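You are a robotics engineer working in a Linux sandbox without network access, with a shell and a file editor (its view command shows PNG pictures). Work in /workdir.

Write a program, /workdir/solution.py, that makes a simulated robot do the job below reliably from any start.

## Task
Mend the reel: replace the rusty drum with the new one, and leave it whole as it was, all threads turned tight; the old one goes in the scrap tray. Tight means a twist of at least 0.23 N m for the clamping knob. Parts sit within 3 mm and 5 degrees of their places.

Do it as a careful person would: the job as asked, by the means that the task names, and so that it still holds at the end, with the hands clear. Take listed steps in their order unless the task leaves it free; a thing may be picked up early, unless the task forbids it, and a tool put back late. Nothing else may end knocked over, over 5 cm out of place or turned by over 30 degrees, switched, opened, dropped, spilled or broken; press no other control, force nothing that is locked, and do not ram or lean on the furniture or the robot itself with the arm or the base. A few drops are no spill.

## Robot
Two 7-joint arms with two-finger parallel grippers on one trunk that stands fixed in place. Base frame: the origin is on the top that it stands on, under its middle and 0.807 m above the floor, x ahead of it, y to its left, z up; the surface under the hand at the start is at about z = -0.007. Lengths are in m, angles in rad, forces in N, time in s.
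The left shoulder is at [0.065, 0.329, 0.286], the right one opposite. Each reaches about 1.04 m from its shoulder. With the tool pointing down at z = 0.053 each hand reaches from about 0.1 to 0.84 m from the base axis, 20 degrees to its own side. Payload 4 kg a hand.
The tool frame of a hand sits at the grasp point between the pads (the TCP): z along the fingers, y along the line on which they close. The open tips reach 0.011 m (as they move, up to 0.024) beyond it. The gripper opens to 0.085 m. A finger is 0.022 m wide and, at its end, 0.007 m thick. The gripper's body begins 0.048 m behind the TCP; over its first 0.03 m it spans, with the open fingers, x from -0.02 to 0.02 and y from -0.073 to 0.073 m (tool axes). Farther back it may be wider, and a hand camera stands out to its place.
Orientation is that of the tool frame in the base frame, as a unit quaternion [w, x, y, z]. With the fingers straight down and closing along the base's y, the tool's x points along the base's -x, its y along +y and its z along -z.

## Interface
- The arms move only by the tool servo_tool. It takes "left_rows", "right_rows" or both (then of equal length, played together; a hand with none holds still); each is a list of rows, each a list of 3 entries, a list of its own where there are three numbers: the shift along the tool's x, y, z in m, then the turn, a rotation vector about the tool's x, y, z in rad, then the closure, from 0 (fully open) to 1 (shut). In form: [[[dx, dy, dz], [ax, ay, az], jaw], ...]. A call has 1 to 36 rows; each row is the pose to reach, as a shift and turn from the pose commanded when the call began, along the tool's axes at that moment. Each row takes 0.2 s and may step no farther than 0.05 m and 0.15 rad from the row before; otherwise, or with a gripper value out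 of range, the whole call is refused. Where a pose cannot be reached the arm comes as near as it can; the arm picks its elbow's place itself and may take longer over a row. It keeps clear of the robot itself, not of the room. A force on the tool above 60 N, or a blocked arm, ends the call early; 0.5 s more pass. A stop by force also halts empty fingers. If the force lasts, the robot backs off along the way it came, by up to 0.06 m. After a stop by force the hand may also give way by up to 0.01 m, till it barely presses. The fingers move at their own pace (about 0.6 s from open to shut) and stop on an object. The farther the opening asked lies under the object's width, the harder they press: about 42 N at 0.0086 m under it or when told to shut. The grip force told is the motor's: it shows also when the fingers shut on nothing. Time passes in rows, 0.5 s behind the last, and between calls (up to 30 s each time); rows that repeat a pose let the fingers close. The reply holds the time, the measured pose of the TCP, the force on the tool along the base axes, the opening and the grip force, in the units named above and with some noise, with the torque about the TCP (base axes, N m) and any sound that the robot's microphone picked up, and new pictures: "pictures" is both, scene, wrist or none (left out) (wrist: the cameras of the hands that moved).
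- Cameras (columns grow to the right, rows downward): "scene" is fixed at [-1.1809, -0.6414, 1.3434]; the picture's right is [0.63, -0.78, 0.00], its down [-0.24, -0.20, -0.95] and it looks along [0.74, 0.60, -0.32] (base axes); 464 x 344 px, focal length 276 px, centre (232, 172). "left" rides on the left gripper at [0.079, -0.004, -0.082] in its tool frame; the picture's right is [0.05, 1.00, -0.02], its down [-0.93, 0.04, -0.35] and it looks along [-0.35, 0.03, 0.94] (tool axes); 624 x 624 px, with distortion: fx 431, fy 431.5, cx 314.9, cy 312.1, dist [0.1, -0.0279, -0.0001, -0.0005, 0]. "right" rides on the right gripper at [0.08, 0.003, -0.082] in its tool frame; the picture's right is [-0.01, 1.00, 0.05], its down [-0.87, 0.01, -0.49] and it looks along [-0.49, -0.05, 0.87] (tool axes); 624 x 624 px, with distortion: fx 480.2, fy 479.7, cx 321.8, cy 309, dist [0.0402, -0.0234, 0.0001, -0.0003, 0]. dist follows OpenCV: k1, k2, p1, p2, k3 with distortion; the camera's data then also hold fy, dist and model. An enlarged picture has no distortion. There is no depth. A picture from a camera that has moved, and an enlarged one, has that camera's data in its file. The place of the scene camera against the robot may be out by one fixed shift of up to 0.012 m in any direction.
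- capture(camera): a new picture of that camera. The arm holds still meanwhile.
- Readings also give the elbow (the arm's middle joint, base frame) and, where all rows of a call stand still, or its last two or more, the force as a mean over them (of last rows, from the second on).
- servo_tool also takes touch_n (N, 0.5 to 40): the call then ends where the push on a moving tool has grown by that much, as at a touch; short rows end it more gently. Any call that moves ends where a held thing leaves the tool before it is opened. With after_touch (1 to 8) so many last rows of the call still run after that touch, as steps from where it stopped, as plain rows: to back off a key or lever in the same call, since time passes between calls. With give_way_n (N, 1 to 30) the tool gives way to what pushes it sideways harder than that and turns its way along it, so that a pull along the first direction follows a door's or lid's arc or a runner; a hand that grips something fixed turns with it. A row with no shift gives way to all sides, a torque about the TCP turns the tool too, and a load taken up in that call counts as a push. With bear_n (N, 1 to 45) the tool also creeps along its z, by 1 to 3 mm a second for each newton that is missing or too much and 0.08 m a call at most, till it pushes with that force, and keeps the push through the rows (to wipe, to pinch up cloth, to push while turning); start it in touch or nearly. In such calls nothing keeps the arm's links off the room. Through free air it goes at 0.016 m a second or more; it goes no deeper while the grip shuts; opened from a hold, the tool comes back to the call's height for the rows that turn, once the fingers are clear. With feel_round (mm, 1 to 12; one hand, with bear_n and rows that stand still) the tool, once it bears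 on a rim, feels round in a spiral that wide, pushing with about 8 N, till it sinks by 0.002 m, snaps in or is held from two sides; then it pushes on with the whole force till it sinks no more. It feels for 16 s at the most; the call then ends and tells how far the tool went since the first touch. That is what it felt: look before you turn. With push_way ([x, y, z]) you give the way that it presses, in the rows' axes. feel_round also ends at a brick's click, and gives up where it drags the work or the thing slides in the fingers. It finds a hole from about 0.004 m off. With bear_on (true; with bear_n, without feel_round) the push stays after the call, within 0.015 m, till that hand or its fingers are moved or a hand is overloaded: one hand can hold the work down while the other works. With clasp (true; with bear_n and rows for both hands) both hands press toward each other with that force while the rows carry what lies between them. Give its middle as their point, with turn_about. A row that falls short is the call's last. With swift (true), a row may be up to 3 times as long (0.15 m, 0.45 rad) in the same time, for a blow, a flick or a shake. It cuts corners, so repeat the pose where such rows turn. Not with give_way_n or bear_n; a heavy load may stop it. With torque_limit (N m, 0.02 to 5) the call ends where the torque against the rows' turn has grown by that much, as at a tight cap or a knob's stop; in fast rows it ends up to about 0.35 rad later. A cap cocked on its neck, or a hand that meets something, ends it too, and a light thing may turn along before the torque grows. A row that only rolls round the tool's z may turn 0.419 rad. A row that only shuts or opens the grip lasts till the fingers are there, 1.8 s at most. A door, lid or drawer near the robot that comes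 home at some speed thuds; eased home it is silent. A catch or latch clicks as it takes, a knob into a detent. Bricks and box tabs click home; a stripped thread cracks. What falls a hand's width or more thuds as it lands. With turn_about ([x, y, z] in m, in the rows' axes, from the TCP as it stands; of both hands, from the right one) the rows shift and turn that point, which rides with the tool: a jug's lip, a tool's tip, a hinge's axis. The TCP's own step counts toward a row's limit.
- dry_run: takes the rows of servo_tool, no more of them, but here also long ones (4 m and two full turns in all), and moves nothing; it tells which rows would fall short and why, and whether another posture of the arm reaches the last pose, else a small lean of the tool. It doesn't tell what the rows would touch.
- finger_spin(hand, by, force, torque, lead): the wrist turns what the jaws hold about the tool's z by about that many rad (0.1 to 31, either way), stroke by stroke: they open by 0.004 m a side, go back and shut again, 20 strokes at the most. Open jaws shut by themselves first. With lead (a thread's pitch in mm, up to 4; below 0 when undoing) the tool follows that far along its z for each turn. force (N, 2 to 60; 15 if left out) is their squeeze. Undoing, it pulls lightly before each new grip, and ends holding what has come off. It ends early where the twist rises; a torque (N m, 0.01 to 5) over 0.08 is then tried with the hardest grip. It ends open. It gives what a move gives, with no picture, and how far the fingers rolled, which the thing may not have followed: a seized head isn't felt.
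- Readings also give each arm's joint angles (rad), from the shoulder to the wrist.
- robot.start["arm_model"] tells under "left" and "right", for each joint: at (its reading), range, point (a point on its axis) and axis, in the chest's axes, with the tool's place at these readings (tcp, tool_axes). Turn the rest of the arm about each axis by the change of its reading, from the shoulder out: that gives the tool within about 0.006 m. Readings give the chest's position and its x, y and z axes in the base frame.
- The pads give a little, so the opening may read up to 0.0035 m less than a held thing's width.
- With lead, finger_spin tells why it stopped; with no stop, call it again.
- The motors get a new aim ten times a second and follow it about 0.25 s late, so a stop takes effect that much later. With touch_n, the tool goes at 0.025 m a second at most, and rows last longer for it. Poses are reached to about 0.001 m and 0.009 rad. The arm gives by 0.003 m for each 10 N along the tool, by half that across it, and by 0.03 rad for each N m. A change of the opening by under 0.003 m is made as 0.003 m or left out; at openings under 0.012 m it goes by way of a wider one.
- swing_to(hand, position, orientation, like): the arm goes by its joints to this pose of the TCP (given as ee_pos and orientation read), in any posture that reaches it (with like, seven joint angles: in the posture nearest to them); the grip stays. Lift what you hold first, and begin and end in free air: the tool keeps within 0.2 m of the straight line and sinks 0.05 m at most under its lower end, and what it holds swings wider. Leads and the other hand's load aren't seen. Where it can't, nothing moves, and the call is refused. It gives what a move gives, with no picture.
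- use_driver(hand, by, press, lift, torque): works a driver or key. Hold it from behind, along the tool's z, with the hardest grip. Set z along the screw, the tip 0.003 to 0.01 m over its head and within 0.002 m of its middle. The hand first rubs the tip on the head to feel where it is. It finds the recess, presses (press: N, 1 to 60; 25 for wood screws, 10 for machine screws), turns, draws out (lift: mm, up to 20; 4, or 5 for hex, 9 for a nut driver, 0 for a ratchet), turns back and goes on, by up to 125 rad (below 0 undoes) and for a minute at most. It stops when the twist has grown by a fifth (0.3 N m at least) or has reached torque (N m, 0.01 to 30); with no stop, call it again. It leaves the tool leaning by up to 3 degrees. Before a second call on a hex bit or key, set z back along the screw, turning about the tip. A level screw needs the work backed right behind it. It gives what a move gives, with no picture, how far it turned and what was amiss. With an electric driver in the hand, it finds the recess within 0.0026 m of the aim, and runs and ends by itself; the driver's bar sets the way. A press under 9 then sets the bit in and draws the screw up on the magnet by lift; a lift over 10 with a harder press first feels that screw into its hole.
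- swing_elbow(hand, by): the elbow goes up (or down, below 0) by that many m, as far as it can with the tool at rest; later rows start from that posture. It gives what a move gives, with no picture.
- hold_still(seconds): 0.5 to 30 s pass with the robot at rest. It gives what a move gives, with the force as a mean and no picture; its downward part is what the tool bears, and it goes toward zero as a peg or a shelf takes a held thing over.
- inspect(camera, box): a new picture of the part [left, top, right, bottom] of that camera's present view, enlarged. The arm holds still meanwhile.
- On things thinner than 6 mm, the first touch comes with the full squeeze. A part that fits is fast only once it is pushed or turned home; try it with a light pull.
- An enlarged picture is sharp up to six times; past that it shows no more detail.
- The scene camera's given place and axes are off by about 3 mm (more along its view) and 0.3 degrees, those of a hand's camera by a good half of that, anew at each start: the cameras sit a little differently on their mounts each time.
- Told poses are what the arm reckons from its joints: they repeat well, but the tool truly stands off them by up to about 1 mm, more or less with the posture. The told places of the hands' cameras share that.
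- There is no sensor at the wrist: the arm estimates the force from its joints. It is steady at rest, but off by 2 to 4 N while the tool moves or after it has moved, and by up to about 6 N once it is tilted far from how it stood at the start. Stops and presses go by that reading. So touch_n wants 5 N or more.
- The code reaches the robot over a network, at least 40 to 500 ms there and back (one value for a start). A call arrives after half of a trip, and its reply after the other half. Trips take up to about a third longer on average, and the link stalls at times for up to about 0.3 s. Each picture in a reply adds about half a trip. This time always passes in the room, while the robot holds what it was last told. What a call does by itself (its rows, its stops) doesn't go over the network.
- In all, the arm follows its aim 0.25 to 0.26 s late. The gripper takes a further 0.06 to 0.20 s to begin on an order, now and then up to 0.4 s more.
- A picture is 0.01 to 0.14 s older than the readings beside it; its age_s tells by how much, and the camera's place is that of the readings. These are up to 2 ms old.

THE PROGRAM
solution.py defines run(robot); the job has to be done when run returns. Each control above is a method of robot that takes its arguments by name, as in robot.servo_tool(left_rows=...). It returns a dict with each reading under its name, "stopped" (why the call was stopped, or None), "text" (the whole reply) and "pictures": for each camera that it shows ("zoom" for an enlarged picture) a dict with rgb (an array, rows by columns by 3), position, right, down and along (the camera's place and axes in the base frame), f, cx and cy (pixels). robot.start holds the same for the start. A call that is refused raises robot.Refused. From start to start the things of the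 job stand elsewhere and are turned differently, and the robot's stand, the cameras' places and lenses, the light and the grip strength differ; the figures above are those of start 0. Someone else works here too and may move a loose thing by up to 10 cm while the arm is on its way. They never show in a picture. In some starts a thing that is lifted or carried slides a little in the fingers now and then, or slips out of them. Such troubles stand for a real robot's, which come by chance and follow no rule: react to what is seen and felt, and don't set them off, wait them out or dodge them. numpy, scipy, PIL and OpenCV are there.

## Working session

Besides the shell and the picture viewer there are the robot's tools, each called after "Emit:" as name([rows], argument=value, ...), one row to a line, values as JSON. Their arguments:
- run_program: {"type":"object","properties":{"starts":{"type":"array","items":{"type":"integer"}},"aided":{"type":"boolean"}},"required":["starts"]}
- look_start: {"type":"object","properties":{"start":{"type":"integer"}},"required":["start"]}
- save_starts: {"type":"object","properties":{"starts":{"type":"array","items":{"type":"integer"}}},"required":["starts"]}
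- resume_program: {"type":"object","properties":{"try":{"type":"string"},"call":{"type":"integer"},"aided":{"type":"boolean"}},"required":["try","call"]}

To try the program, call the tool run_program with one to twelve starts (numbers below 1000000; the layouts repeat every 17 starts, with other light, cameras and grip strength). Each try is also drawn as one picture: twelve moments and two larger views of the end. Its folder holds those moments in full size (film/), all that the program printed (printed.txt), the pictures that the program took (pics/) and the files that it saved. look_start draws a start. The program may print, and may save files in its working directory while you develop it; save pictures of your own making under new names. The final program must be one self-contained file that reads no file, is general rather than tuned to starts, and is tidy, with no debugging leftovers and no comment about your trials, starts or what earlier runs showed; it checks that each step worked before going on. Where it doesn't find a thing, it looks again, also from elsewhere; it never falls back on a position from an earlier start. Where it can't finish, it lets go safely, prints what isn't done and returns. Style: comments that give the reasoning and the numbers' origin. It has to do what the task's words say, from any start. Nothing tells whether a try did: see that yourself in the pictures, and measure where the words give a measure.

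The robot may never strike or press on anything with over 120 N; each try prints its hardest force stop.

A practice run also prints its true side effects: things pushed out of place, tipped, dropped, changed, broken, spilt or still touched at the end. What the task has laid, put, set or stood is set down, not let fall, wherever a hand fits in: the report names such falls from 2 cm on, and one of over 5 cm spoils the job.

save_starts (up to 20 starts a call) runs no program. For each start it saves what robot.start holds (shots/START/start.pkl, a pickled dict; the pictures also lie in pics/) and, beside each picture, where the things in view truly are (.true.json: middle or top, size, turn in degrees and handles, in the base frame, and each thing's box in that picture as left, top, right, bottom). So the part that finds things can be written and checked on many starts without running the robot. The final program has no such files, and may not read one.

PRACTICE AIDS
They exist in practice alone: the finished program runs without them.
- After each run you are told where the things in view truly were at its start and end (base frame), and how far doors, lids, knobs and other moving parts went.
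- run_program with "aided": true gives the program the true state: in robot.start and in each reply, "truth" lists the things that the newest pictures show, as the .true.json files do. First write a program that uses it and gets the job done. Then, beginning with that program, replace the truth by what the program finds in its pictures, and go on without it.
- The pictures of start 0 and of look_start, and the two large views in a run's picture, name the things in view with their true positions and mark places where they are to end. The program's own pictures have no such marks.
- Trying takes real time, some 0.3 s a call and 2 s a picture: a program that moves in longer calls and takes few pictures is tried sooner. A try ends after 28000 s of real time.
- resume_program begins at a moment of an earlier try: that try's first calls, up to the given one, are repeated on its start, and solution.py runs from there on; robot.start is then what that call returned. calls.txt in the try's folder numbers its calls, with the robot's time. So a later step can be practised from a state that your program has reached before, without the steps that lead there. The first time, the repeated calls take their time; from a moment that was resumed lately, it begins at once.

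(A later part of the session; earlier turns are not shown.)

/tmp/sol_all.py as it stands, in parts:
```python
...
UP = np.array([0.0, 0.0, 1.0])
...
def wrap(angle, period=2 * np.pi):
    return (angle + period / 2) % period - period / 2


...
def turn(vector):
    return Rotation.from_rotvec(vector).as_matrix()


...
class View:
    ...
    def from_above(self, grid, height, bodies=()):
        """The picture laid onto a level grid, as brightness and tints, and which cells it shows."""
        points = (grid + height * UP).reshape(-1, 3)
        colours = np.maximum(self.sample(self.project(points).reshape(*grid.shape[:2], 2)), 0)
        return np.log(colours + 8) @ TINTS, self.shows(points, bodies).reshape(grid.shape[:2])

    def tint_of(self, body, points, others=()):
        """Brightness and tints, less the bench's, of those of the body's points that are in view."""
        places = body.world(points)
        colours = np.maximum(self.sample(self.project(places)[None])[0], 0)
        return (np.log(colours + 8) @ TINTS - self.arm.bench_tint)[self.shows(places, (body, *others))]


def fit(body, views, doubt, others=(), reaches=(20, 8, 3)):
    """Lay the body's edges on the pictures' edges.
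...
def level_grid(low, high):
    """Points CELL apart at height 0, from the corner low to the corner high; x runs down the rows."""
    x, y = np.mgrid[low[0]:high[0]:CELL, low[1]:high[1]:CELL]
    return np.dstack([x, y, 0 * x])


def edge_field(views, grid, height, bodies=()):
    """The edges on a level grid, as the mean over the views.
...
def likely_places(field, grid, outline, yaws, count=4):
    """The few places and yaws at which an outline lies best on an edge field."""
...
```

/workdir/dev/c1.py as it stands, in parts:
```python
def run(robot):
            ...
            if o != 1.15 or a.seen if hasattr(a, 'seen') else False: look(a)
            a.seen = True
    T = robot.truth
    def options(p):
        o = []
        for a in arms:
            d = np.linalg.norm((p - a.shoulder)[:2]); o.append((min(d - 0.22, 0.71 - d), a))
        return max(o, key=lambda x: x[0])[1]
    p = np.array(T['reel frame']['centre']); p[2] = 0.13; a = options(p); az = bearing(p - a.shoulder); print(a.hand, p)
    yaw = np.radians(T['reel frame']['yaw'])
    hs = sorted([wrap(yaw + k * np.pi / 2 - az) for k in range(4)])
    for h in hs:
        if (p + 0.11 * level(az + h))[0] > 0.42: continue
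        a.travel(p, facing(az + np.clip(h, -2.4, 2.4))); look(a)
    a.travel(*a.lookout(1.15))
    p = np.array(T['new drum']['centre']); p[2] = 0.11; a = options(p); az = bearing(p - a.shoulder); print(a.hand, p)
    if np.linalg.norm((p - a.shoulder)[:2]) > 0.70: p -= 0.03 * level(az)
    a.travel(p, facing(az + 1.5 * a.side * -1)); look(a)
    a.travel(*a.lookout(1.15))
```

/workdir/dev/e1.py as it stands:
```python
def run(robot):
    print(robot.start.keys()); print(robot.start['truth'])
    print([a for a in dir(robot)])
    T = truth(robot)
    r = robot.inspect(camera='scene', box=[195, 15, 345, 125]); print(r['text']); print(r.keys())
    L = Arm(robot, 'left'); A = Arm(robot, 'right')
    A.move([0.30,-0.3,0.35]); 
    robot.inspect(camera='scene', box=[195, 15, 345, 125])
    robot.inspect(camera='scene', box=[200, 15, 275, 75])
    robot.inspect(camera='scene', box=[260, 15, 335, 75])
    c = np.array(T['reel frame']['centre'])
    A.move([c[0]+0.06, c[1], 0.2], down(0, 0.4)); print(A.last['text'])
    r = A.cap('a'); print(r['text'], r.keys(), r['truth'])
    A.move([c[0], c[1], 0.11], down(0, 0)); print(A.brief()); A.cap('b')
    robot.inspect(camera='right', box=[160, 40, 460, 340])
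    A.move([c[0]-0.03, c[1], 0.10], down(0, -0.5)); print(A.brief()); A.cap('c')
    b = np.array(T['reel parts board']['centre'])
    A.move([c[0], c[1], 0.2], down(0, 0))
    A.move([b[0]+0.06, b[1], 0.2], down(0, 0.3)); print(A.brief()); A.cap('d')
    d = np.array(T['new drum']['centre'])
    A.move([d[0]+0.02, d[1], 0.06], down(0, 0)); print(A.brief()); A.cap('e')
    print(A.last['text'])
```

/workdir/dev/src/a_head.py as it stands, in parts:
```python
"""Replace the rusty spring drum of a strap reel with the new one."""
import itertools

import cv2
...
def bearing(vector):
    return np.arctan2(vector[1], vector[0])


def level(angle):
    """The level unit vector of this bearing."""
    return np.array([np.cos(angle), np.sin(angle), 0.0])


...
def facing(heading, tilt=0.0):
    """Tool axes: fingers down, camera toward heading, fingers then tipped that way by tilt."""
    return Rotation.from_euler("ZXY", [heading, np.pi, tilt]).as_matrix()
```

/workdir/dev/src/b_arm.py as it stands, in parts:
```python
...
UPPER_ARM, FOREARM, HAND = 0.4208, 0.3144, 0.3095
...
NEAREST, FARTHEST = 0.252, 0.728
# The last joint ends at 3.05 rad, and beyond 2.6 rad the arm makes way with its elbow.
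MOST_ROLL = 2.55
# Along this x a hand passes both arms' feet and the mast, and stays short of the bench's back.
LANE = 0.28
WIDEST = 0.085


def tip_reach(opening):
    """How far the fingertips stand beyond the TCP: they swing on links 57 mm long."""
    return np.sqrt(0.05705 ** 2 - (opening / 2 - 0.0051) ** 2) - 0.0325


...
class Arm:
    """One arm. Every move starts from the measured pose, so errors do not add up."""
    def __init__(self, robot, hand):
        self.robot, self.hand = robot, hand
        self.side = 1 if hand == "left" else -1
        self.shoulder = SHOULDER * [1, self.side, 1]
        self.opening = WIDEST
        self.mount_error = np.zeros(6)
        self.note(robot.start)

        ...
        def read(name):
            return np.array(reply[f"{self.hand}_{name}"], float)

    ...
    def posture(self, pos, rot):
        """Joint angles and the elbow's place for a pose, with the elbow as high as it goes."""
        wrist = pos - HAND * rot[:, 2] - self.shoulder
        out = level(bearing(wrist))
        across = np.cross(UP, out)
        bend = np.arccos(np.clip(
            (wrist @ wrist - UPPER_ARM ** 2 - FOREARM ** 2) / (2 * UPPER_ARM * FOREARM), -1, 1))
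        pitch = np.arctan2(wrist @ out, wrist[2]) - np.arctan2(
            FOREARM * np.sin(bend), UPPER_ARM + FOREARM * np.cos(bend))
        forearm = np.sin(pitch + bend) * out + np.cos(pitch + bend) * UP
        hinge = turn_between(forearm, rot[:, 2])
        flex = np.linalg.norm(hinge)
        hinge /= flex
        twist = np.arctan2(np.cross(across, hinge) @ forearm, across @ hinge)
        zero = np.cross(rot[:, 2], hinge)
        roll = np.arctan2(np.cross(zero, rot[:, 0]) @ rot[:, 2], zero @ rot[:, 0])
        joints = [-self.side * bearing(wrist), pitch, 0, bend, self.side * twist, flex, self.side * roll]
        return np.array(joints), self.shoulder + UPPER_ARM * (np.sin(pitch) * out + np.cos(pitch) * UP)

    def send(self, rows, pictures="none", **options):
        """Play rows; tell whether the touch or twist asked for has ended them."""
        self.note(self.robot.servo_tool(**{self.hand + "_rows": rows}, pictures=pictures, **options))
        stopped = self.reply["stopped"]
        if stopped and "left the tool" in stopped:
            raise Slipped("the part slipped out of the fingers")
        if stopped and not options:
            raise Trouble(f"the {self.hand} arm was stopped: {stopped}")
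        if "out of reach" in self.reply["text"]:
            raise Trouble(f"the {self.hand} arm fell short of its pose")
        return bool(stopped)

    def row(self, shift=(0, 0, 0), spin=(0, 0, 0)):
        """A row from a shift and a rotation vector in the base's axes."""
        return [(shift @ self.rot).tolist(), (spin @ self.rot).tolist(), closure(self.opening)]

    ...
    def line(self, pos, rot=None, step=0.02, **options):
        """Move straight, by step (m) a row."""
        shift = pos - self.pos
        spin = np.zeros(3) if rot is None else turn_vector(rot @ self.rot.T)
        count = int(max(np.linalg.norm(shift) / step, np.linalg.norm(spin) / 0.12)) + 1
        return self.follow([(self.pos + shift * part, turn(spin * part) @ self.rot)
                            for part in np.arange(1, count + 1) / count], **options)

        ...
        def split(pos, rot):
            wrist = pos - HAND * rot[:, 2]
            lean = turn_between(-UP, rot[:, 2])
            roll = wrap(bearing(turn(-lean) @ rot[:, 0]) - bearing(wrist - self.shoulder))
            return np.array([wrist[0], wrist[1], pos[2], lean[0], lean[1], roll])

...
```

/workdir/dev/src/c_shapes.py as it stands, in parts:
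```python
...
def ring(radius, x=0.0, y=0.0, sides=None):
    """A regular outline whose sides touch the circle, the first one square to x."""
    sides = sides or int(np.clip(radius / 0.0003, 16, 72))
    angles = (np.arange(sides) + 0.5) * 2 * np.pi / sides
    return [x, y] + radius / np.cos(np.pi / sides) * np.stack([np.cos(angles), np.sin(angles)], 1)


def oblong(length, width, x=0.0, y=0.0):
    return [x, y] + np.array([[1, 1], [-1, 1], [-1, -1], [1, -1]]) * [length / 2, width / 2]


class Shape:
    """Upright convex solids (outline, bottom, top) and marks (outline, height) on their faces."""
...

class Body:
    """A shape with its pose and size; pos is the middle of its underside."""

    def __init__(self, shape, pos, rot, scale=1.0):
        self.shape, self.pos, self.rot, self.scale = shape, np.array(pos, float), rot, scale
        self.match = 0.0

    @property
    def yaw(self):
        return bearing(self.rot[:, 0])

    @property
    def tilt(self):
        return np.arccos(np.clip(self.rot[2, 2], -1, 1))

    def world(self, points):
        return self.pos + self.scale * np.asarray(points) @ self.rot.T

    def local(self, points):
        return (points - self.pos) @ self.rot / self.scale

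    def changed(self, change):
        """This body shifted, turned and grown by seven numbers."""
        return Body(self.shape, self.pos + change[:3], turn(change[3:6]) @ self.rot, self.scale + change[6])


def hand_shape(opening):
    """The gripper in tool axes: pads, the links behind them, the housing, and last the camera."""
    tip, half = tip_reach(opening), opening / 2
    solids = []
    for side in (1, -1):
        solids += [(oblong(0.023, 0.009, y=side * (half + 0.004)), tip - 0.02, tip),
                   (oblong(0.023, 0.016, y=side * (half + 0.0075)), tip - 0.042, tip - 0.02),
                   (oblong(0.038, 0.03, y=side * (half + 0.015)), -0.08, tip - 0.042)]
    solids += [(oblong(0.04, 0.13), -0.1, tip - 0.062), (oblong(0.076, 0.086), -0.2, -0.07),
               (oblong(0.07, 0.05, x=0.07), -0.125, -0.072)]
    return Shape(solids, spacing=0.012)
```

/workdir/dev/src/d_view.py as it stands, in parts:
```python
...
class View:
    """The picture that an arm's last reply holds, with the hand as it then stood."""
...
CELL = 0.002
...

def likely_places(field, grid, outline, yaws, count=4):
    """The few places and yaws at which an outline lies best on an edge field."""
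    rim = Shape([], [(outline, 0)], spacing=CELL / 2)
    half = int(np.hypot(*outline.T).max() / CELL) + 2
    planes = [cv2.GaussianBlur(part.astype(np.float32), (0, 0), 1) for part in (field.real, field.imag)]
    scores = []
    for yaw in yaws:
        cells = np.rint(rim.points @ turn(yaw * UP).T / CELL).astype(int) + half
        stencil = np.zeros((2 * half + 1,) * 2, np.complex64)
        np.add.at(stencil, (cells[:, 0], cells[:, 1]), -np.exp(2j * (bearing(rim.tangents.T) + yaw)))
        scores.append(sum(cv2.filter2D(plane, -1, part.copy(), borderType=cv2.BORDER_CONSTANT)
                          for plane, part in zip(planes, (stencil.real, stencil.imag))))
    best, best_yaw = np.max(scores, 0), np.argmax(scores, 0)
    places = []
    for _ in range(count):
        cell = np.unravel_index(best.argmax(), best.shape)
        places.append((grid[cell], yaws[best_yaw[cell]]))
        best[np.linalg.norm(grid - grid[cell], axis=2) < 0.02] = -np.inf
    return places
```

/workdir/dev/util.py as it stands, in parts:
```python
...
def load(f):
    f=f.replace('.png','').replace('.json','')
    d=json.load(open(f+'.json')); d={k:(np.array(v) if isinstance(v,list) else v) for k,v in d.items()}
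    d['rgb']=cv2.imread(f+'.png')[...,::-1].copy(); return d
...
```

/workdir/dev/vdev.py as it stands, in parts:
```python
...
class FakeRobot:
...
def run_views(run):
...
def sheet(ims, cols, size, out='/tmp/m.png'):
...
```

View /tmp/m.png

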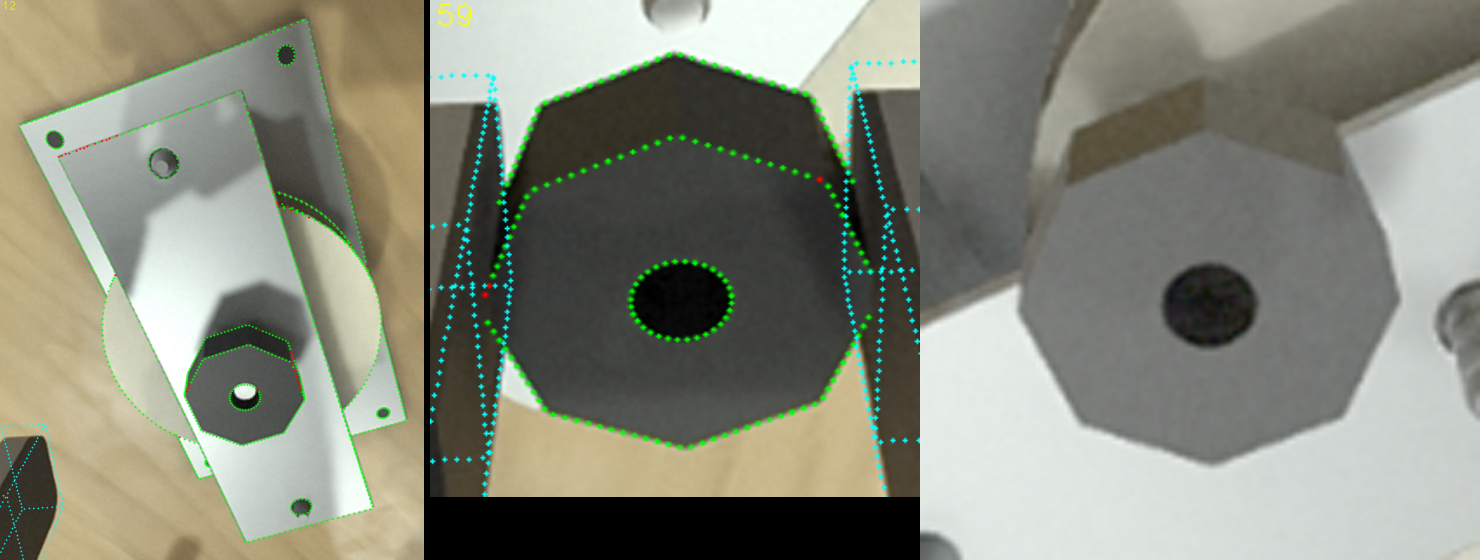

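```bash
cd /workdir/dev; cat >> src/c_shapes.py <<'E'

# The parts, measured by fitting these models to close pictures of a reel with a 162 mm frame.
# All parts of a reel are larger or smaller by one factor, which is measured on the spot.
BASE_TOP, POST_TOP, AXLE_TOP, POST_X = 0.0035, 0.0518, 0.0694, 0.06125
FRAME = Shape(
    [(oblong(0.162, 0.0983), 0, BASE_TOP), (ring(0.00375), BASE_TOP, 0.0677)]
    + [(oblong(0.007, 0.0456, x), BASE_TOP, POST_TOP) for x in (-POST_X, POST_X)]
    + [(ring(0.0029, x), POST_TOP, 0.0547) for x in (-POST_X, POST_X)],
    [(ring(0.0028), AXLE_TOP)] + [(ring(0.0027, x, y), BASE_TOP) for x, y in oblong(0.1473, 0.0805)])
DRUM = Shape([(ring(0.0258), 0, 0.0155)], [(ring(0.0226), 0.0155), (ring(0.0043), 0.0155)])
SPOOL = Shape([(ring(0.045), 0.0191, 0.021), (ring(0.042), 0.0019, 0.0191), (ring(0.045), 0, 0.0019),
               (ring(0.0143), 0.021, 0.0325)], [(ring(0.0043), 0.0325)])
PLATE = Shape([(oblong(0.141, 0.0472), 0, 0.003)],
              [(ring(0.0047), 0.003), (ring(0.0036, -POST_X), 0.003), (ring(0.0036, POST_X), 0.003)])
KNOB = Shape([(ring(0.015, sides=8), 0.0057, 0.0172), (ring(0.008), 0, 0.0057)], [(ring(0.0041), 0.0172)], 0.001)
BOARD = Shape([(oblong(0.238, 0.2), 0, 0.0075)], spacing=0.004)
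TRAY = Shape([(oblong(0.15, 0.13), 0, 0.03)], spacing=0.01)


def stacked(*layers):
    """One shape of several, each given with its height."""
    return Shape([(outline, bottom + z, top + z) for shape, z in layers for outline, bottom, top in shape.solids])


REEL = stacked((FRAME, 0), (SPOOL, 0.019), (PLATE, POST_TOP))

E
cat > t_survey.py <<'E'
from vdev import *
import time
runs = sys.argv[1:] or [os.path.basename(d) for d in sorted(glob.glob('/workdir/runs/02[01]_*'))]
ims = []
for run in runs:
    t0 = time.time(); V, T = run_views(run); SV = V[:8]
    grid = level_grid((0.06, -0.7), (0.5, 0.72)); O = [v.from_above(grid, -0.005) for v in SV]
    strip = (grid[..., 0] < 0.36) & (abs(grid[..., 1]) < 0.55)
    for a in {v.arm for v in SV}: a.bench_tint = np.median(np.concatenate([t[s & strip] for v, (t, s) in zip(SV, O) if v.arm is a]), 0)
    def find(shape, z, yaws, grid, doubt, s=1, count=4):
        outline, _, top = shape.solids[0]; f = edge_field(SV, grid, z + top * s)
        C = [fit(Body(shape, p + z * UP, turn(y * UP), s), SV, doubt, reaches=(10, 4)) for p, y in likely_places(f, grid, outline * s, yaws, count)]
        return C
    def err(b, n, per=180): return f"{b.match:.2f}({1000*np.linalg.norm((b.pos - T[n]['centre'])[:2]):.0f},{wrap(np.degrees(b.yaw) - T[n]['yaw'], per):.0f})"
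    R = find(REEL, -0.005, np.radians(np.arange(0, 180, 3)), grid, [.003, .003, .005, 0, 0, .03, .03]); reel = max(R, key=lambda b: b.match)
    D = find(DRUM, 0.003, [0], grid, [.003, .003, .005], reel.scale)
    rim = np.c_[ring(0.0242), np.full(72, 0.0155)]
    tints = [np.median(np.concatenate([v.tint_of(d, rim) for v in SV]), 0) for d in D]
    B = find(BOARD, reel.pos[2], np.radians(np.arange(0, 180, 2)), level_grid(D[0].pos - 0.3, D[0].pos + 0.3), [.003, .003, .003, 0, 0, .02, .01], reel.scale, 3)
    print(run[4:], 'reel', *[err(b, 'reel frame') for b in R[:3]], f"s {reel.scale - T['reel frame']['size'][0] / .162:.3f} z {1000*(reel.pos[2] - T['reel frame']['foot_top_z'][0]):.0f}", '| drum', *[err(b, 'new drum', 1e-3) + str(np.round(t, 2)) for b, t in zip(D[:2], tints)], '| board', *[err(b, 'reel parts board') for b in B[:2]], f'{time.time() - t0:.0f}s')
    off = np.min([np.where(s, np.linalg.norm(cv2.blur(t - v.arm.bench_tint, (3, 3))[..., 1:], axis=2), 9) for v, (t, s) in zip(SV, O)], 0)
    e = np.abs(edge_field(SV, grid, reel.pos[2]))
    red = np.nan_to_num(np.nanmean([np.where(s, (t - v.arm.bench_tint)[..., 1], np.nan) for v, (t, s) in zip(SV, O)], 0))
    ims.append(np.clip(np.dstack([(off > 0.18) * 255, e * 255, (red > 0.5) * 255]), 0, 255).astype(np.uint8)[::-1, ::-1])
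sheet(ims, 3, (660, 206))
E
time python -W ignore t_survey.py
```

```text
start0 reel 0.66(1,0) 0.24(621,-15) 0.28(285,-41) s -0.003 z 2 | drum 0.78(2,-0)[-0.17 -0.54 -0.88] 0.24(189,-0)[-0.19 -0.22 -0.44] | board 0.60(1,-0) 0.37(29,90) 5s
start14 reel 0.21(687,-9) 0.32(875,83) 0.21(713,-9) s -0.003 z -0 | drum 0.68(1,0)[-0.32 -0.45 -0.86] 0.21(504,0)[-0.49 -0.28 -0.55] | board 0.60(0,-0) 0.32(18,-0) 5s
start10 reel 0.31(621,37) 0.26(244,55) 0.37(821,-52) s -0.049 z -1 | drum 0.66(6,0)[-0.46 -0.38 -0.8 ] 0.20(159,0)[-0.19 -0.17 -0.46] | board 0.33(25,90) 0.38(29,90) 4s
start11 reel 0.52(2,0) 0.27(199,-27) 0.22(205,-27) s -0.009 z 1 | drum 0.87(1,0)[ 0.   -0.52 -0.85] 0.17(355,0)[-0.01 -0.27 -0.42] | board 0.82(1,0) 0.45(26,-90) 5s
start12 reel 0.56(2,0) 0.22(306,-30) 0.31(621,-38) s 0.009 z -5 | drum 0.76(1,-0)[-0.23 -0.49 -0.87] 0.16(180,-0)[-0.19 -0.19 -0.42] | board 0.67(1,-0) 0.39(20,-0) 4s
start13 reel 0.72(1,-0) 0.38(830,-47) 0.23(220,44) s -0.003 z -2 | drum 0.81(1,-0)[-0.29 -0.49 -0.91] 0.40(516,-0)[-0.18 -0.41 -0.99] | board 0.79(1,0) 0.35(27,90) 5s
start16 reel 0.63(3,0) 0.21(588,1) 0.18(617,1) s 0.002 z -3 | drum 0.71(3,0)[-0.33 -0.4  -0.82] 0.20(502,0)[-0.46 -0.25 -0.6 ] | board 0.68(3,-0) 0.34(23,90) 5s
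start18 reel 0.70(1,0) 0.27(546,26) 0.33(22,0) s -0.002 z -2 | drum 0.81(0,0)[-0.43 -0.49 -0.89] 0.18(527,0)[-0.35  0.68  0.17] | board 0.79(1,0) 0.36(28,0) 5s
start19 reel 0.50(2,-1) 0.37(601,13) 0.17(269,-9) s -0.007 z -4 | drum 0.67(2,0)[-0.14 -0.51 -0.97] 0.18(346,0)[ 0.11 -0.22 -0.52] | board 0.64(2,-0) 0.26(23,90) 4s
start3 reel 0.55(1,-0) 0.22(616,6) 0.29(815,-83) s -0.008 z -5 | drum 0.67(0,0)[-0.24 -0.47 -0.75] 0.20(465,0)[-0.56 -0.24 -0.46] | board 0.63(2,0) 0.34(29,-90) 5s
start4 reel 0.71(1,-0) 0.29(609,-6) 0.23(293,-28) s -0.005 z 0 | drum 0.86(2,-0)[-0.39 -0.46 -0.83] 0.17(281,-0)[ 0.05 -0.22 -0.43] | board 0.81(2,-0) 0.41(29,90) 4s
start5 reel 0.55(2,0) 0.25(260,-21) 0.21(261,-21) s -0.010 z 1 | drum 0.76(3,0)[-0.13 -0.48 -0.94] 0.15(255,0)[-0.21 -0.19 -0.44] | board 0.78(4,0) 0.47(10,0) 5s
start6 reel 0.53(2,-1) 0.34(557,-26) 0.22(319,-50) s -0.007 z -3 | drum 0.75(1,0)[-0.02 -0.5  -0.98] 0.21(271,0)[-0.17 -0.21 -0.51] | board 0.65(1,-0) 0.32(26,90) 5s
start9 reel 0.56(0,0) 0.34(643,-19) 0.17(213,-20) s -0.004 z -1 | drum 0.89(1,0)[-0.12 -0.47 -0.93] 0.22(329,0)[-0.49 -0.22 -0.45] | board 0.82(0,-0) 0.43(27,90) 5s
real	1m13.933s
user	2m4.651s
sys	0m1.129s
```

View /tmp/m.png

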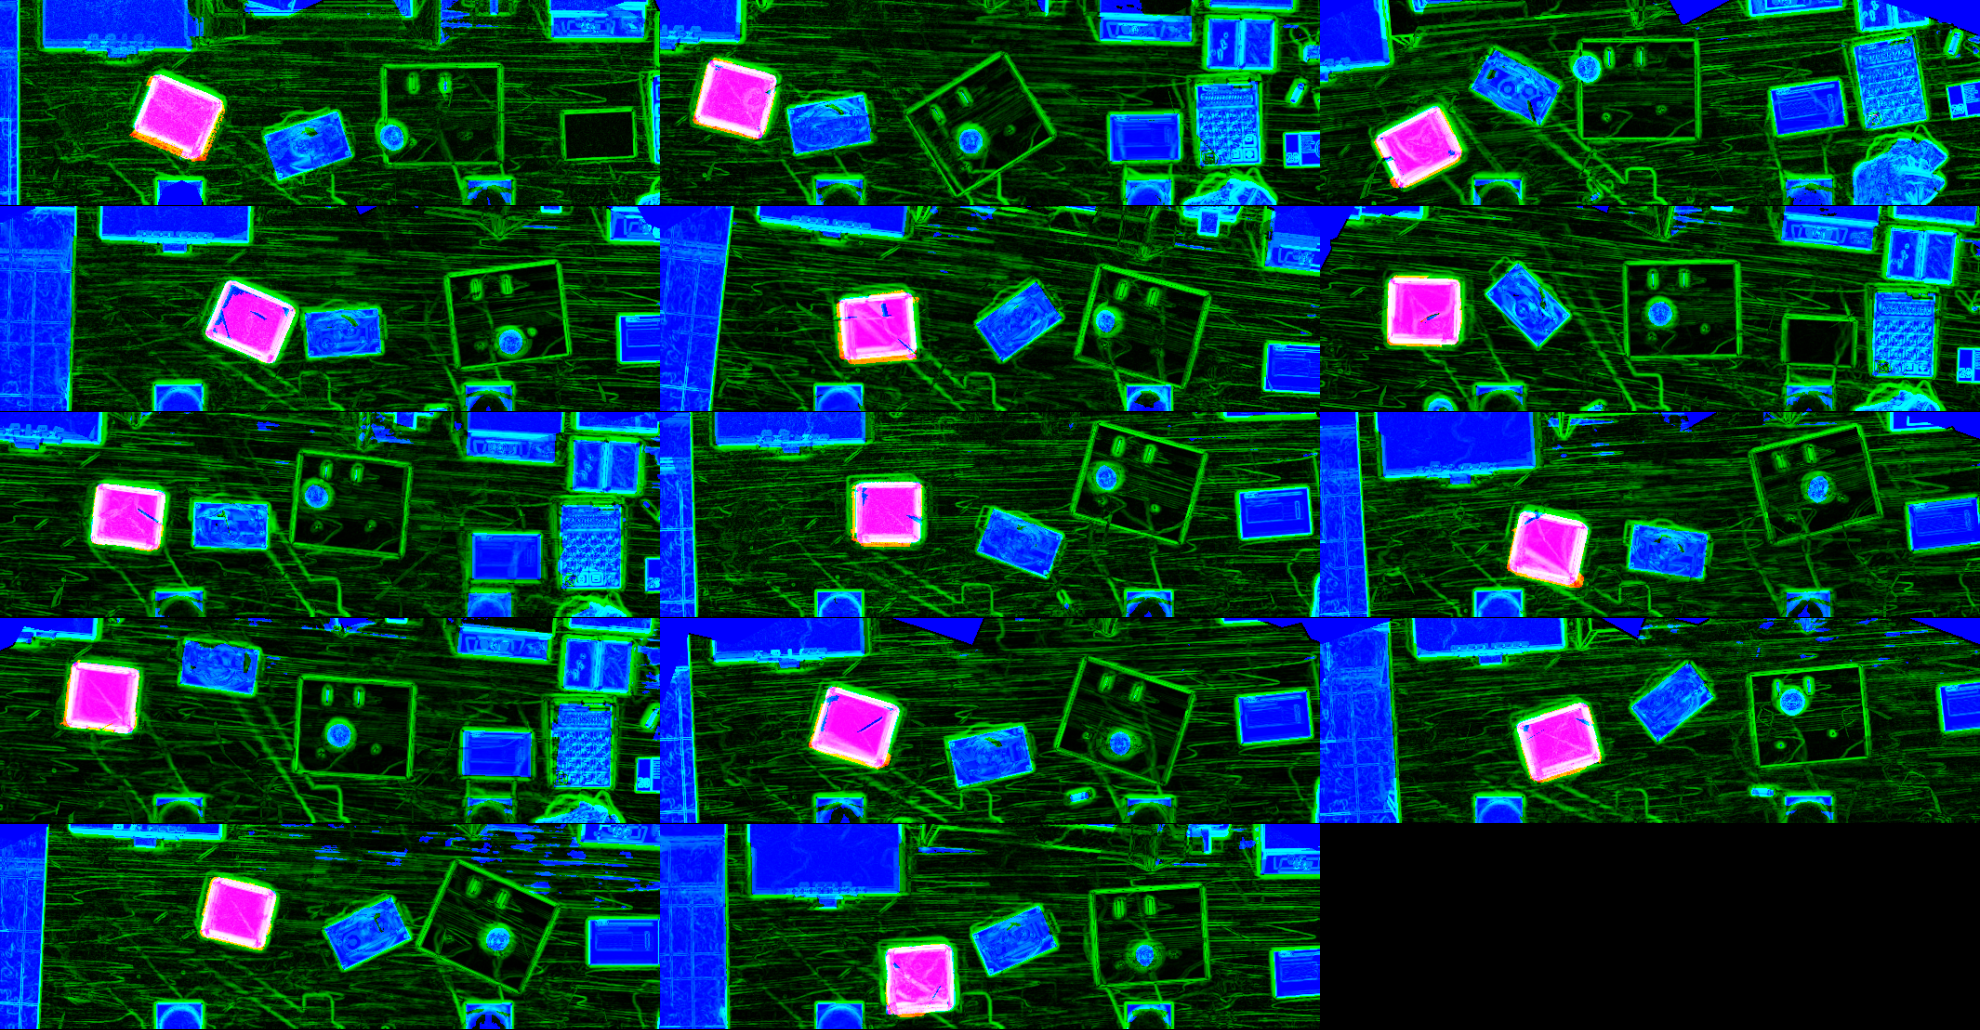

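```bash
cd /workdir/dev; python - <<'E'
s=open('src/d_view.py').read()
i=s.index('def likely_places')
s=s[:i]+'''def tint_field(views, grid, height, test, bodies=()):
    """From 1 where all views see a tint that passes the test to -1 where none does; 0 if unseen."""
    total, count = 0, 0
    for view in views:
        tints, shown = view.from_above(grid, height, bodies)
        passed = test(cv2.blur(tints, (3, 3)) - view.arm.bench_tint)
        total, count = total + shown * np.where(passed, 1, -1), count + shown
    return total / np.maximum(count, 1)


def not_wood(tints):
    return np.hypot(tints[..., 1], tints[..., 2]) > 0.2


def red(tints):
    return tints[..., 1] > 0.45


def best_places(field, grid, points, weights, yaws, count=1):
    """Slide and turn weighted points over a field; gives (score, place, yaw) of the best fits."""
    half = int(np.linalg.norm(points, axis=1).max() / CELL) + 2
    planes = [cv2.GaussianBlur(part.astype(np.float32), (0, 0), 1) for part in (field.real, field.imag)]
    scores = []
    for yaw in yaws:
        cells = np.rint(points @ turn(yaw * UP).T / CELL).astype(int) + half
        stencil = np.zeros((2 * half + 1,) * 2, np.complex64)
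        np.add.at(stencil, (cells[:, 0], cells[:, 1]), weights * np.exp(2j * yaw * np.iscomplexobj(field)))
        scores.append(sum(cv2.filter2D(plane, -1, part / len(points), borderType=cv2.BORDER_CONSTANT)
                          for plane, part in zip(planes, (stencil.real, stencil.imag))))
    best, best_yaw = np.max(scores, 0), np.argmax(scores, 0)
    places = []
    for _ in range(count):
        cell = np.unravel_index(best.argmax(), best.shape)
        places.append((best[cell], grid[cell], yaws[best_yaw[cell]]))
        best[np.linalg.norm(grid - grid[cell], axis=2) < 0.02] = -np.inf
    return places


def guesses(shape, views, grid, height, scale, count=3, bodies=()):
    """Upright bodies at the places where the top of the shape's first solid lies best on edges."""
    outline, _, top = shape.solids[0]
    rim = Shape([], [(outline * scale, 0)], spacing=CELL / 2)
    field = edge_field(views, grid, height + top * scale, bodies)
    yaws = np.radians(np.arange(0, 180, 2.5)) if len(outline) == 4 else [0.0]
    places = best_places(field, grid, rim.points, -np.exp(2j * bearing(rim.tangents.T)), yaws, count)
    return [Body(shape, place + height * UP, turn(yaw * UP), scale) for _, place, yaw in places]


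def best_match(bodies):
    return max(bodies, key=lambda body: body.match)

'''
open('src/d_view.py','w').write(s)

s=open('src/c_shapes.py').read()
s=s.replace('''

class Body:''','''
    def distance(self, points, overhang=False):
        """About how far each point is from the solids; unless overhang, they reach to the ground."""
        last = None if overhang else -1
        return np.min([(points @ normals[:last].T - offsets[:last]).max(1) for normals, offsets in self.faces], 0)


class Body:''')
s=s.replace("        self.match = 0.0\n","        self.match, self.mount_change = 0.0, np.zeros(6)\n")
s=s.replace("def hand_shape(opening):","@functools.lru_cache(None)\ndef hand_shape(opening):")
open('src/c_shapes.py','w').write(s)
s=open('src/a_head.py').read().replace("import itertools\n","import collections\nimport functools\nimport itertools\n"); open('src/a_head.py','w').write(s)

s=open('src/b_arm.py').read()
s=s.replace('''        flex = np.linalg.norm(hinge)
        hinge /= flex
''','''        flex = np.copysign(np.linalg.norm(hinge) + 1e-9, hinge @ across)
        hinge /= flex
''')
s=s.replace("        self.mount_error = np.zeros(6)\n","        self.mount_error, self.bench_tint = np.zeros(6), np.zeros(3)\n")
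s=s.replace('''    def send(self''','''    def reach(self, pos, rot):
        """How well the arm reaches a pose: under 0 not at all, from 1 on with room to spare."""
        span = np.linalg.norm(pos - HAND * rot[:, 2] - self.shoulder)
        ease = min(span - NEAREST, FARTHEST - span) / 0.025
        if ease < 0:
            return ease
        joints = np.abs(self.posture(pos, rot)[0])
        return min(ease, (MOST_ROLL - joints[6]) / 0.4, (MOST_FLEX - joints[5]) / 0.15)

    def links(self, pos, rot):
        """Middles of balls of LINK_RADIUS that cover the arm from the gripper's flange to the shoulder."""
        joints = [pos - 0.19 * rot[:, 2], pos - HAND * rot[:, 2], self.posture(pos, rot)[1], self.shoulder]
        return np.concatenate([np.linspace(a, b, 9) for a, b in zip(joints, joints[1:])])

    def send(self''')
s=s.replace("MOST_ROLL = 2.55\n","MOST_ROLL = 2.55\n# The wrist bends by 2.04 rad at most.\nMOST_FLEX = 1.97\nLINK_RADIUS = 0.05\n")
s=s.rstrip('\n')+'''

    def look(self):
        self.send([self.row()], pictures="wrist")
        return View(self)

    def feel(self, pos, step=0.002):
        """Move straight until something is in the way; 8 N is twice the force reading's own wander."""
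        return self.line(pos, step=step, touch_n=8)

'''
open('src/b_arm.py','w').write(s)
E
cat > src/e_bench.py <<'E'

# ---------------------------------------------------------------- what stands where

# How a part is gripped: across what width, with the fingertips how high over its foot, and from
# how many sides; and how high its foot is on the frame.
Kind = collections.namedtuple("Kind", "shape width tips sides seat")
ROUND = 24
PARTS = {"knob": Kind(KNOB, 0.03, 0.004, 8, 0.055),
         "plate": Kind(PLATE, 0.0472, -0.007, 2, POST_TOP),
         "spool": Kind(SPOOL, 0.0286, 0.0228, ROUND, 0.019),
         "rusty drum": Kind(DRUM, 0.0516, 0.0025, ROUND, BASE_TOP),
         "new drum": Kind(DRUM, 0.0516, 0.0025, ROUND, BASE_TOP)}
# The open jaws are this much wider than the part that they come for.
JAW_ROOM = 0.014
# Heights over the bench: of the empty hand, whose camera then sees all of the reel, and of the
# foot of a carried part, which then clears the axle.
HOVER, CARRY = 0.13, 0.087
# Right fits bear out half of the edges or more, chance fits on clutter about a third at most.
SEEN = 0.42
FEET = Body(Shape([(ring(0.055, 0.06, y, 12), -0.1, 0.35) for y in (-0.33, 0.33)]
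                  + [(ring(0.065, sides=12), -0.1, 1.0)], spacing=1), np.zeros(3), np.eye(3))


class Bench:
    """What is known of the things on the bench, how to find them, and where a hand has room."""

    def __init__(self, robot):
        self.arms = [Arm(robot, "left"), Arm(robot, "right")]
        self.things = {}
        self.top, self.scale = -0.005, 1.0
        self.grid = level_grid((0.06, -0.7), (0.56, 0.72))
        self.taken = np.zeros(self.grid.shape[:2], bool)

    def bodies(self, *but):
        return [body for name, body in self.things.items() if name not in but]

    def screens(self, *but):
        """The things that can hide a part; the tray is hollow and the riser is out of the way."""
        return self.bodies("tray", "riser", *but)

    def at_height(self, pos, height):
        return np.r_[pos[:2], self.top + height]

    def seat(self, name, height=None):
        """A part as it sits on the frame."""
        frame, kind = self.things["frame"], PARTS[name]
        return Body(kind.shape, frame.world((height or kind.seat) * UP), frame.rot, self.scale)

    def on_axle(self, name):
        return np.hypot(*self.things["frame"].local(self.things[name].pos)[:2]) < 0.0025

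    # ---- finding

    def read_survey(self, views):
        """Find everything in pictures from high up; tell whether all of it was there."""
        strip = (self.grid[..., 0] < 0.36) & (np.abs(self.grid[..., 1]) < 0.55)
        for arm in self.arms:
            seen = [view.from_above(self.grid, self.top) for view in views if view.arm is arm]
            arm.bench_tint = np.median(np.concatenate([tints[shown & strip] for tints, shown in seen]), 0)
        reel = best_match(fit(guess, views, [0.003, 0.003, 0.005, 0, 0, 0.03, 0.02], reaches=(10, 4))
                          for scale in (0.95, 0.98, 1.01, 1.04, 1.07)
                          for guess in guesses(REEL, views, self.grid, self.top, scale))
        if reel.match < SEEN:
            return False
        self.set_reel(reel)
        foreign = tint_field(views, self.grid, self.top, not_wood) >= 0
        self.taken = cv2.morphologyEx(foreign.astype(np.uint8), cv2.MORPH_OPEN, np.ones((5, 5))) > 0
        self.find_riser(views)
        return self.find_tray(views) and self.search("new drum", views) and self.find_board(views)

    def set_reel(self, reel):
        self.top, self.scale = reel.pos[2], reel.scale
        self.things["frame"] = Body(FRAME, reel.pos, reel.rot, reel.scale)
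        for name in ("rusty drum", "spool", "plate", "knob"):
            self.things[name] = self.seat(name)

    def find_riser(self, views):
        """The row of tall things at the back, by the foot of the leaflet: paper behind wood.

        The leaflet is 0.42 m wide and stands 0.135 m up, 0.035 m behind its riser's front.
        """
        patch = level_grid((-0.025, -0.21), (0.026, 0.21)).reshape(-1, 3)
        paper = tint_field(views, self.grid, self.top + 0.135, not_wood) * (self.grid[..., 0] > 0.33)
        _, place, yaw = best_places(paper, self.grid, patch, np.sign(patch[:, 0]), np.radians(range(-20, 21, 2)))[0]
        steps = Shape([(oblong(0.4, 2, 0.165), 0, 0.137), (oblong(0.4, 2, 0.2), 0, 0.2),
                       (oblong(0.4, 2, 0.24), 0, 0.4)], spacing=1)
        self.things["riser"] = Body(steps, self.at_height(place, 0), turn(yaw * UP))

    def find_tray(self, views):
        patch = level_grid((-0.075, -0.065), (0.076, 0.066)).reshape(-1, 3)
        field = tint_field(views, self.grid, self.top + 0.02, red, self.screens())
        score, place, yaw = best_places(field, self.grid, patch, 1, np.radians(range(0, 180, 6)))[0]
        if score > 0.55:
            self.things["tray"] = Body(TRAY, self.at_height(place, 0), turn(yaw * UP))
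        return score > 0.55

    def find_board(self, views):
        drum = self.things["new drum"].pos
        found = guesses(BOARD, views, level_grid(drum - 0.3, drum + 0.3), self.top, self.scale)
        board = best_match(fit(guess, views, [0.003, 0.003, 0, 0, 0, 0.02, 0.01], reaches=(10, 4)) for guess in found)
        self.things["board"] = board
        return board.match > SEEN

    def is_it(self, name, body, views):
        """Whether a fit is the thing. Of the drums, only the new one has a rim bluer than the bench."""
        if body.match < SEEN or body.shape not in (DRUM, KNOB):
            return body.match >= SEEN
        radius, height = (0.0242, 0.0155) if body.shape is DRUM else (0.01, 0.0172)
        skin = np.c_[ring(radius, sides=24), np.full(24, height)]
        tints = np.concatenate([view.tint_of(body, skin, self.screens(name)) for view in views])
        if not len(tints):
            return False
        light, _, yellow = np.median(tints, 0)
        return light < -0.4 if body.shape is KNOB else (yellow < -0.45) == (name == "new drum")

    def refit(self, name, views, body=None, slack=0.004):
        """Fit a thing near where it is thought to be, and note it if it is there.

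        One picture tells height and tilt less well than the rest, so these change only where
        that clearly fits better.
        """
        body = body or self.things[name]
        others = self.screens(name)
        spin = 0 if body.shape in (DRUM, SPOOL) else 0.06
        yaws = (-0.26, 0, 0.26) if body.shape is KNOB else (0,)
        starts = [body.changed(np.r_[0, 0, 0, yaw * UP, 0]) for yaw in yaws]
        found = best_match(fit(start, views, [slack, slack, 0, 0, 0, spin], others) for start in starts)
        if body.shape is not FRAME:
            loose = best_match(fit(start, views, [slack, slack, slack, 0.1, 0.1, spin], others, (24, 16, 8, 3))
                               for start in (body, found))
            if loose.match > found.match + 0.06:
                found = loose
        there = self.is_it(name, found, views)
        if there:
            self.things[name] = found
        return there

    def search(self, name, views):
        """Look all over the pictures for a thing, lying on the bench or on something."""
        shape = PARTS[name].shape if name in PARTS else FRAME
        others, last = self.screens(name), self.things.get(name)
        loose = 0 if shape is FRAME else 1
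        doubt = [0.004, 0.004, 0.006 * loose, 0.08 * loose, 0.08 * loose, 0 if shape in (DRUM, SPOOL) else 0.1]
        found = [fit(guess, views, doubt, others, (16, 10, 4)) for height in (0.004, 0.025, 0.05)[:1 + 2 * loose]
                 for guess in guesses(shape, views, self.grid, self.top + height * loose, self.scale, 3, others)]
        found = [body for body in found if self.is_it(name, body, views)]
        if found:
            body = self.things[name] = best_match(found)
            if last and abs(wrap(body.yaw - last.yaw)) > np.pi / 2:
                body.rot = body.rot @ turn(np.pi * UP)
        return bool(found)

    # ---- room for the hands

    def ease(self, arm, pos, rot, opening, but=()):
        """How easy a pose is: under 0 it is out of reach or hits something, at 1 there is room to spare."""
        ease = min(1, arm.reach(pos, rot))
        if ease < 0:
            return ease
        local = hand_shape(round(opening, 3)).points
        hand, links = pos + local @ rot.T, arm.links(pos, rot)
        # Only the fingers have to come close to things; the rest keeps 5 mm more away.
        spare = np.where(local[:, 2] < -0.025, 0.005, 0)
        gaps = [(hand[:, 2] - self.top + 0.01 - 4 * spare).min(), FEET.shape.distance(hand).min() - 0.012,
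                FEET.shape.distance(links[:18]).min() - LINK_RADIUS - 0.012]
        for body in self.bodies(*but):
            gaps += [(body.shape.distance(body.local(hand)) - spare).min(),
                     body.shape.distance(body.local(links)).min() - LINK_RADIUS]
        return min(ease, min(gaps) / 0.008)

    def grip_pose(self, name, body, heading, tilt):
        """The tool's pose for a grip on a part; heading and tilt count in the part's own axes."""
        kind = PARTS[name]
        rot = body.rot @ facing(heading, tilt)
        # The pads meet the part's axis 6 mm from their ends; tilted, their lower corners dip.
        middle = body.world((kind.tips + 0.006 + 0.011 * abs(np.sin(tilt))) * UP)
        return middle - (tip_reach(kind.width * self.scale) - 0.006) * rot[:, 2], rot

    def grip_ease(self, arm, name, pos, rot):
        """The ease of a grip, and of the place above it that the hand comes from."""
        opening = PARTS[name].width * self.scale + JAW_ROOM
        in_tray = TRAY.distance(self.things["tray"].local(self.at_height(pos, 0)[None]))[0] < -0.025
        but = (name, "board") + ("tray",) * bool(in_tray)
        # The fingertips end just over whatever the part lies on, so they are tried a little higher.
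        ease = self.ease(arm, pos + 0.005 * UP, rot, opening, but)
        if ease < 0:
            return ease
        return min(ease, arm.reach(pos, rot), self.ease(arm, self.at_height(pos, HOVER), rot, opening, but))

    def grips(self, arm, name, body, tilt):
        """(ease, heading) of the grips on a part with this tilt, the best first; less roll breaks ties."""
        rated = []
        for heading in np.arange(PARTS[name].sides) * 2 * np.pi / PARTS[name].sides:
            pose = self.grip_pose(name, body, heading, tilt)
            ease = self.grip_ease(arm, name, *pose)
            rated.append((ease * (1 - 0.02 * abs(arm.posture(*pose)[0][6])), heading))
        return sorted(rated, reverse=True)

    def free_spot(self, name, users):
        """(ease, body): where a part can stand on the bare bench for each (arm, tilt) of users."""
        cells = (self.grid + self.top * UP).reshape(-1, 3)
        room = cv2.distanceTransform((~self.taken).astype(np.uint8), cv2.DIST_L2, 5) * CELL
        for body in [FEET, *self.bodies(name)]:
            room = np.minimum(room, body.shape.distance(body.local(cells)).reshape(room.shape))
        # The knob is to carry the plate, which is hard to pick off a bare top, so it needs the plate's room.
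        long = name == "plate" or name == "knob" and self.on_axle("plate") and self.on_axle("rusty drum")
        circles = [(-0.05, 0.034), (0, 0.04), (0.05, 0.034)] if long else [(0, 0.048 if name == "spool" else 0.04)]
        spots = self.grid[::4, ::4].reshape(-1, 3)
        merit = -np.linalg.norm(spots - self.things["frame"].pos, axis=1) / 0.6
        for arm, tilt in users:
            out = np.linalg.norm((spots - arm.shoulder)[:, :2], axis=1)
            inside = np.minimum(out - 0.25, 0.71 - out) + HAND * abs(np.sin(tilt)) / 2
            merit += np.where(inside > 0, np.minimum(inside / 0.06, 0.5), -np.inf)
        yaws = np.radians(np.arange(0, 180, 15)) if long else [0.0]
        margins = np.array([np.min([self.cell_of(room, spots + along * level(yaw)) - radius
                                    for along, radius in circles], 0) for yaw in yaws])
        merits = np.where(margins > 0.002, merit + np.minimum(margins / 0.025, 1), -np.inf)
        best = (-1, None)
        for _ in range(25):
            way, spot = np.unravel_index(merits.argmax(), merits.shape)
            if merits[way, spot] == -np.inf or best[0] > 0.5:
                break
            merits[:, np.linalg.norm(spots - spots[spot], axis=1) < 0.02] = -np.inf
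            body = Body(PARTS[name].shape, self.at_height(spots[spot], 0), turn(yaws[way] * UP), self.scale)
            eases = [self.grips(arm, name, body, tilt)[0][0] for arm, tilt in users]
            if long and name == "knob":
                eases.append(self.grips(users[0][0], "plate", body.changed(np.r_[0.017 * UP, 0, 0, 0, 0]), 0)[0][0])
            if min(eases) > best[0]:
                best = (min(eases), body)
        return best

    def cell_of(self, field, places):
        cells = np.rint((places - self.grid[0, 0])[:, :2] / CELL).astype(int)
        return field[tuple(np.clip(cells, 0, np.array(field.shape) - 1).T)]

E
cat > t_survey.py <<'E'
from vdev import *
import time
L = pickle.load(open('/workdir/dev/layouts.pkl', 'rb'))
def bench_of(run, cls=None):
    V, T = run_views(run); n = int(run.split('start')[1]); T = {**L[n % 17], **T}
    st = pickle.load(open(f'/workdir/shots/{n}/start.pkl', 'rb')); b = (cls or Bench)(FakeRobot(st)); S = [View(a) for a in b.arms]
    for v in V: v.arm = b.arms[v.arm.hand == 'right']
    return b, V, S, T
def plan_pic(b, extra=(), pts=()):
    im = np.dstack([255 - b.taken * 60] * 3).astype(np.uint8); P = lambda p: np.rint((p - b.grid[0, 0])[:, 1::-1] / CELL).astype(np.int32)
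    for body, col in [(x, (0, 0, 0)) for x in [FEET, *b.bodies()]] + list(extra):
        for o, _, _ in body.shape.solids: cv2.polylines(im, [P(body.world(np.c_[o, 0 * o[:, 0]]))], True, col, 1)
    for p, col in pts:
        for q in P(p): cv2.circle(im, tuple(map(int, q)), 1, col, -1)
    return im[::-1, ::-1].copy()
if __name__ == '__main__':
  ims = []
  for run in sys.argv[1:] or [os.path.basename(d) for d in sorted(glob.glob('/workdir/runs/02[01]_*'))]:
    t0 = time.time(); b, V, S, T = bench_of(run); ok = b.read_survey(V[:8] + S); t1 = time.time()
    def err(k, n, per=180): x = b.things[k]; return f"{k} {x.match:.2f}({1000*np.linalg.norm((x.pos - T[n]['centre'])[:2]):.0f},{wrap(np.degrees(x.yaw) - T[n]['yaw'], per):.0f})"
    r = T['leaflet riser']; front = np.array(r['centre']) - 0.11 * level(np.radians(r['yaw'] + 90))
    o = [err('frame', 'reel frame'), err('new drum', 'new drum', 1e-3), err('board', 'reel parts board'), err('tray', 'scrap tray', 90), f"riser {1000*b.things['riser'].local(front)[0]:.0f} {np.degrees(b.things['riser'].yaw) - r['yaw'] - 90:.0f}"]
    pickle.dump(({k: (v.pos, v.rot, v.scale, v.shape.solids) for k, v in b.things.items()}, b.taken, b.top, b.scale), open(f'/tmp/bench_{run}.pkl', 'wb'))
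    ex = []
    for a, col in zip(b.arms, ((255, 0, 0), (0, 0, 255))):
        keep = dict(b.things); e1, k = b.free_spot('knob', [(a, 0)]); e2 = -1
        if k: b.things['knob'] = k; b.things['plate'] = Body(PLATE, k.pos + 0.017 * UP, k.rot); e2, s = b.free_spot('spool', [(a, 0)]); ex += [(b.things['plate'], col)] + [(s, col)] * (s is not None)
        b.things = keep; o.append(f'{a.hand} {e1:.1f} {e2:.1f}')
    print(run[4:], ok, *o, f'{t1 - t0:.0f}s {time.time() - t1:.0f}s', flush=True)
    ims.append(plan_pic(b, ex)); cv2.putText(ims[-1], run[9:], (5, 240), 0, .7, (0, 128, 0), 2)
  sheet(ims, 3, (640, 226))
E
time python -W ignore t_survey.py
```

```text
start0 True frame 0.00(1,0) new drum 0.79(2,-0) board 0.58(1,-0) tray 0.00(1,-1) riser -33 0 left 1.0 1.0 right 1.0 1.0 24s 2s
start14 True frame 0.00(2,0) new drum 0.69(2,0) board 0.58(1,-0) tray 0.00(1,2) riser -36 0 left 1.0 1.0 right 1.0 1.0 27s 2s
start10 False frame 0.00(3,-1) new drum 0.54(4,-0) board 0.39(5,-1) tray 0.00(3,3) riser -45 1 left 1.0 1.0 right 1.0 1.0 27s 2s
start11 True frame 0.00(2,-0) new drum 0.87(1,0) board 0.52(1,0) tray 0.00(4,-1) riser -29 1 left 1.0 1.0 right 1.0 1.0 27s 2s
start12 True frame 0.00(2,0) new drum 0.63(1,-0) board 0.56(1,-0) tray 0.00(1,1) riser -35 1 left 1.0 1.0 right 1.0 1.0 26s 2s
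start13 True frame 0.00(1,-0) new drum 0.82(1,0) board 0.76(1,0) tray 0.00(0,1) riser -32 1 left 1.0 1.0 right 1.0 1.0 27s 2s
start16 True frame 0.00(2,0) new drum 0.68(3,0) board 0.63(3,-0) tray 0.00(1,1) riser -38 0 left 0.7 1.0 right 0.7 1.0 28s 2s
start18 True frame 0.00(1,0) new drum 0.72(0,-0) board 0.69(1,0) tray 0.00(1,0) riser 105 -3 left 0.7 0.7 right 1.0 1.0 26s 2s
start19 False frame 0.00(2,-0) new drum 0.64(3,0) board 0.40(4,-0) tray 0.00(1,0) riser -38 1 left 1.0 1.0 right 1.0 1.0 24s 1s
start3 True frame 0.00(1,-1) new drum 0.66(0,-0) board 0.58(3,0) tray 0.00(2,1) riser -37 1 left 1.0 1.0 right 1.0 0.8 27s 2s
start4 True frame 0.00(1,-0) new drum 0.86(2,-0) board 0.70(2,-0) tray 0.00(1,-1) riser -36 0 left 1.0 1.0 right 1.0 1.0 26s 2s
start5 True frame 0.00(2,0) new drum 0.70(2,-0) board 0.47(2,0) tray 0.00(2,1) riser -33 0 left 1.0 1.0 right 1.0 1.0 23s 2s
start6 True frame 0.00(0,-0) new drum 0.73(2,-0) board 0.54(2,-0) tray 0.00(1,2) riser -33 1 left 1.0 1.0 right 1.0 1.0 25s 2s
start9 True frame 0.00(1,0) new drum 0.81(1,0) board 0.77(0,-0) tray 0.00(1,3) riser -35 0 left 1.0 1.0 right 1.0 1.0 26s 2s
real	6m26.850s
user	11m14.049s
sys	0m18.006s
```

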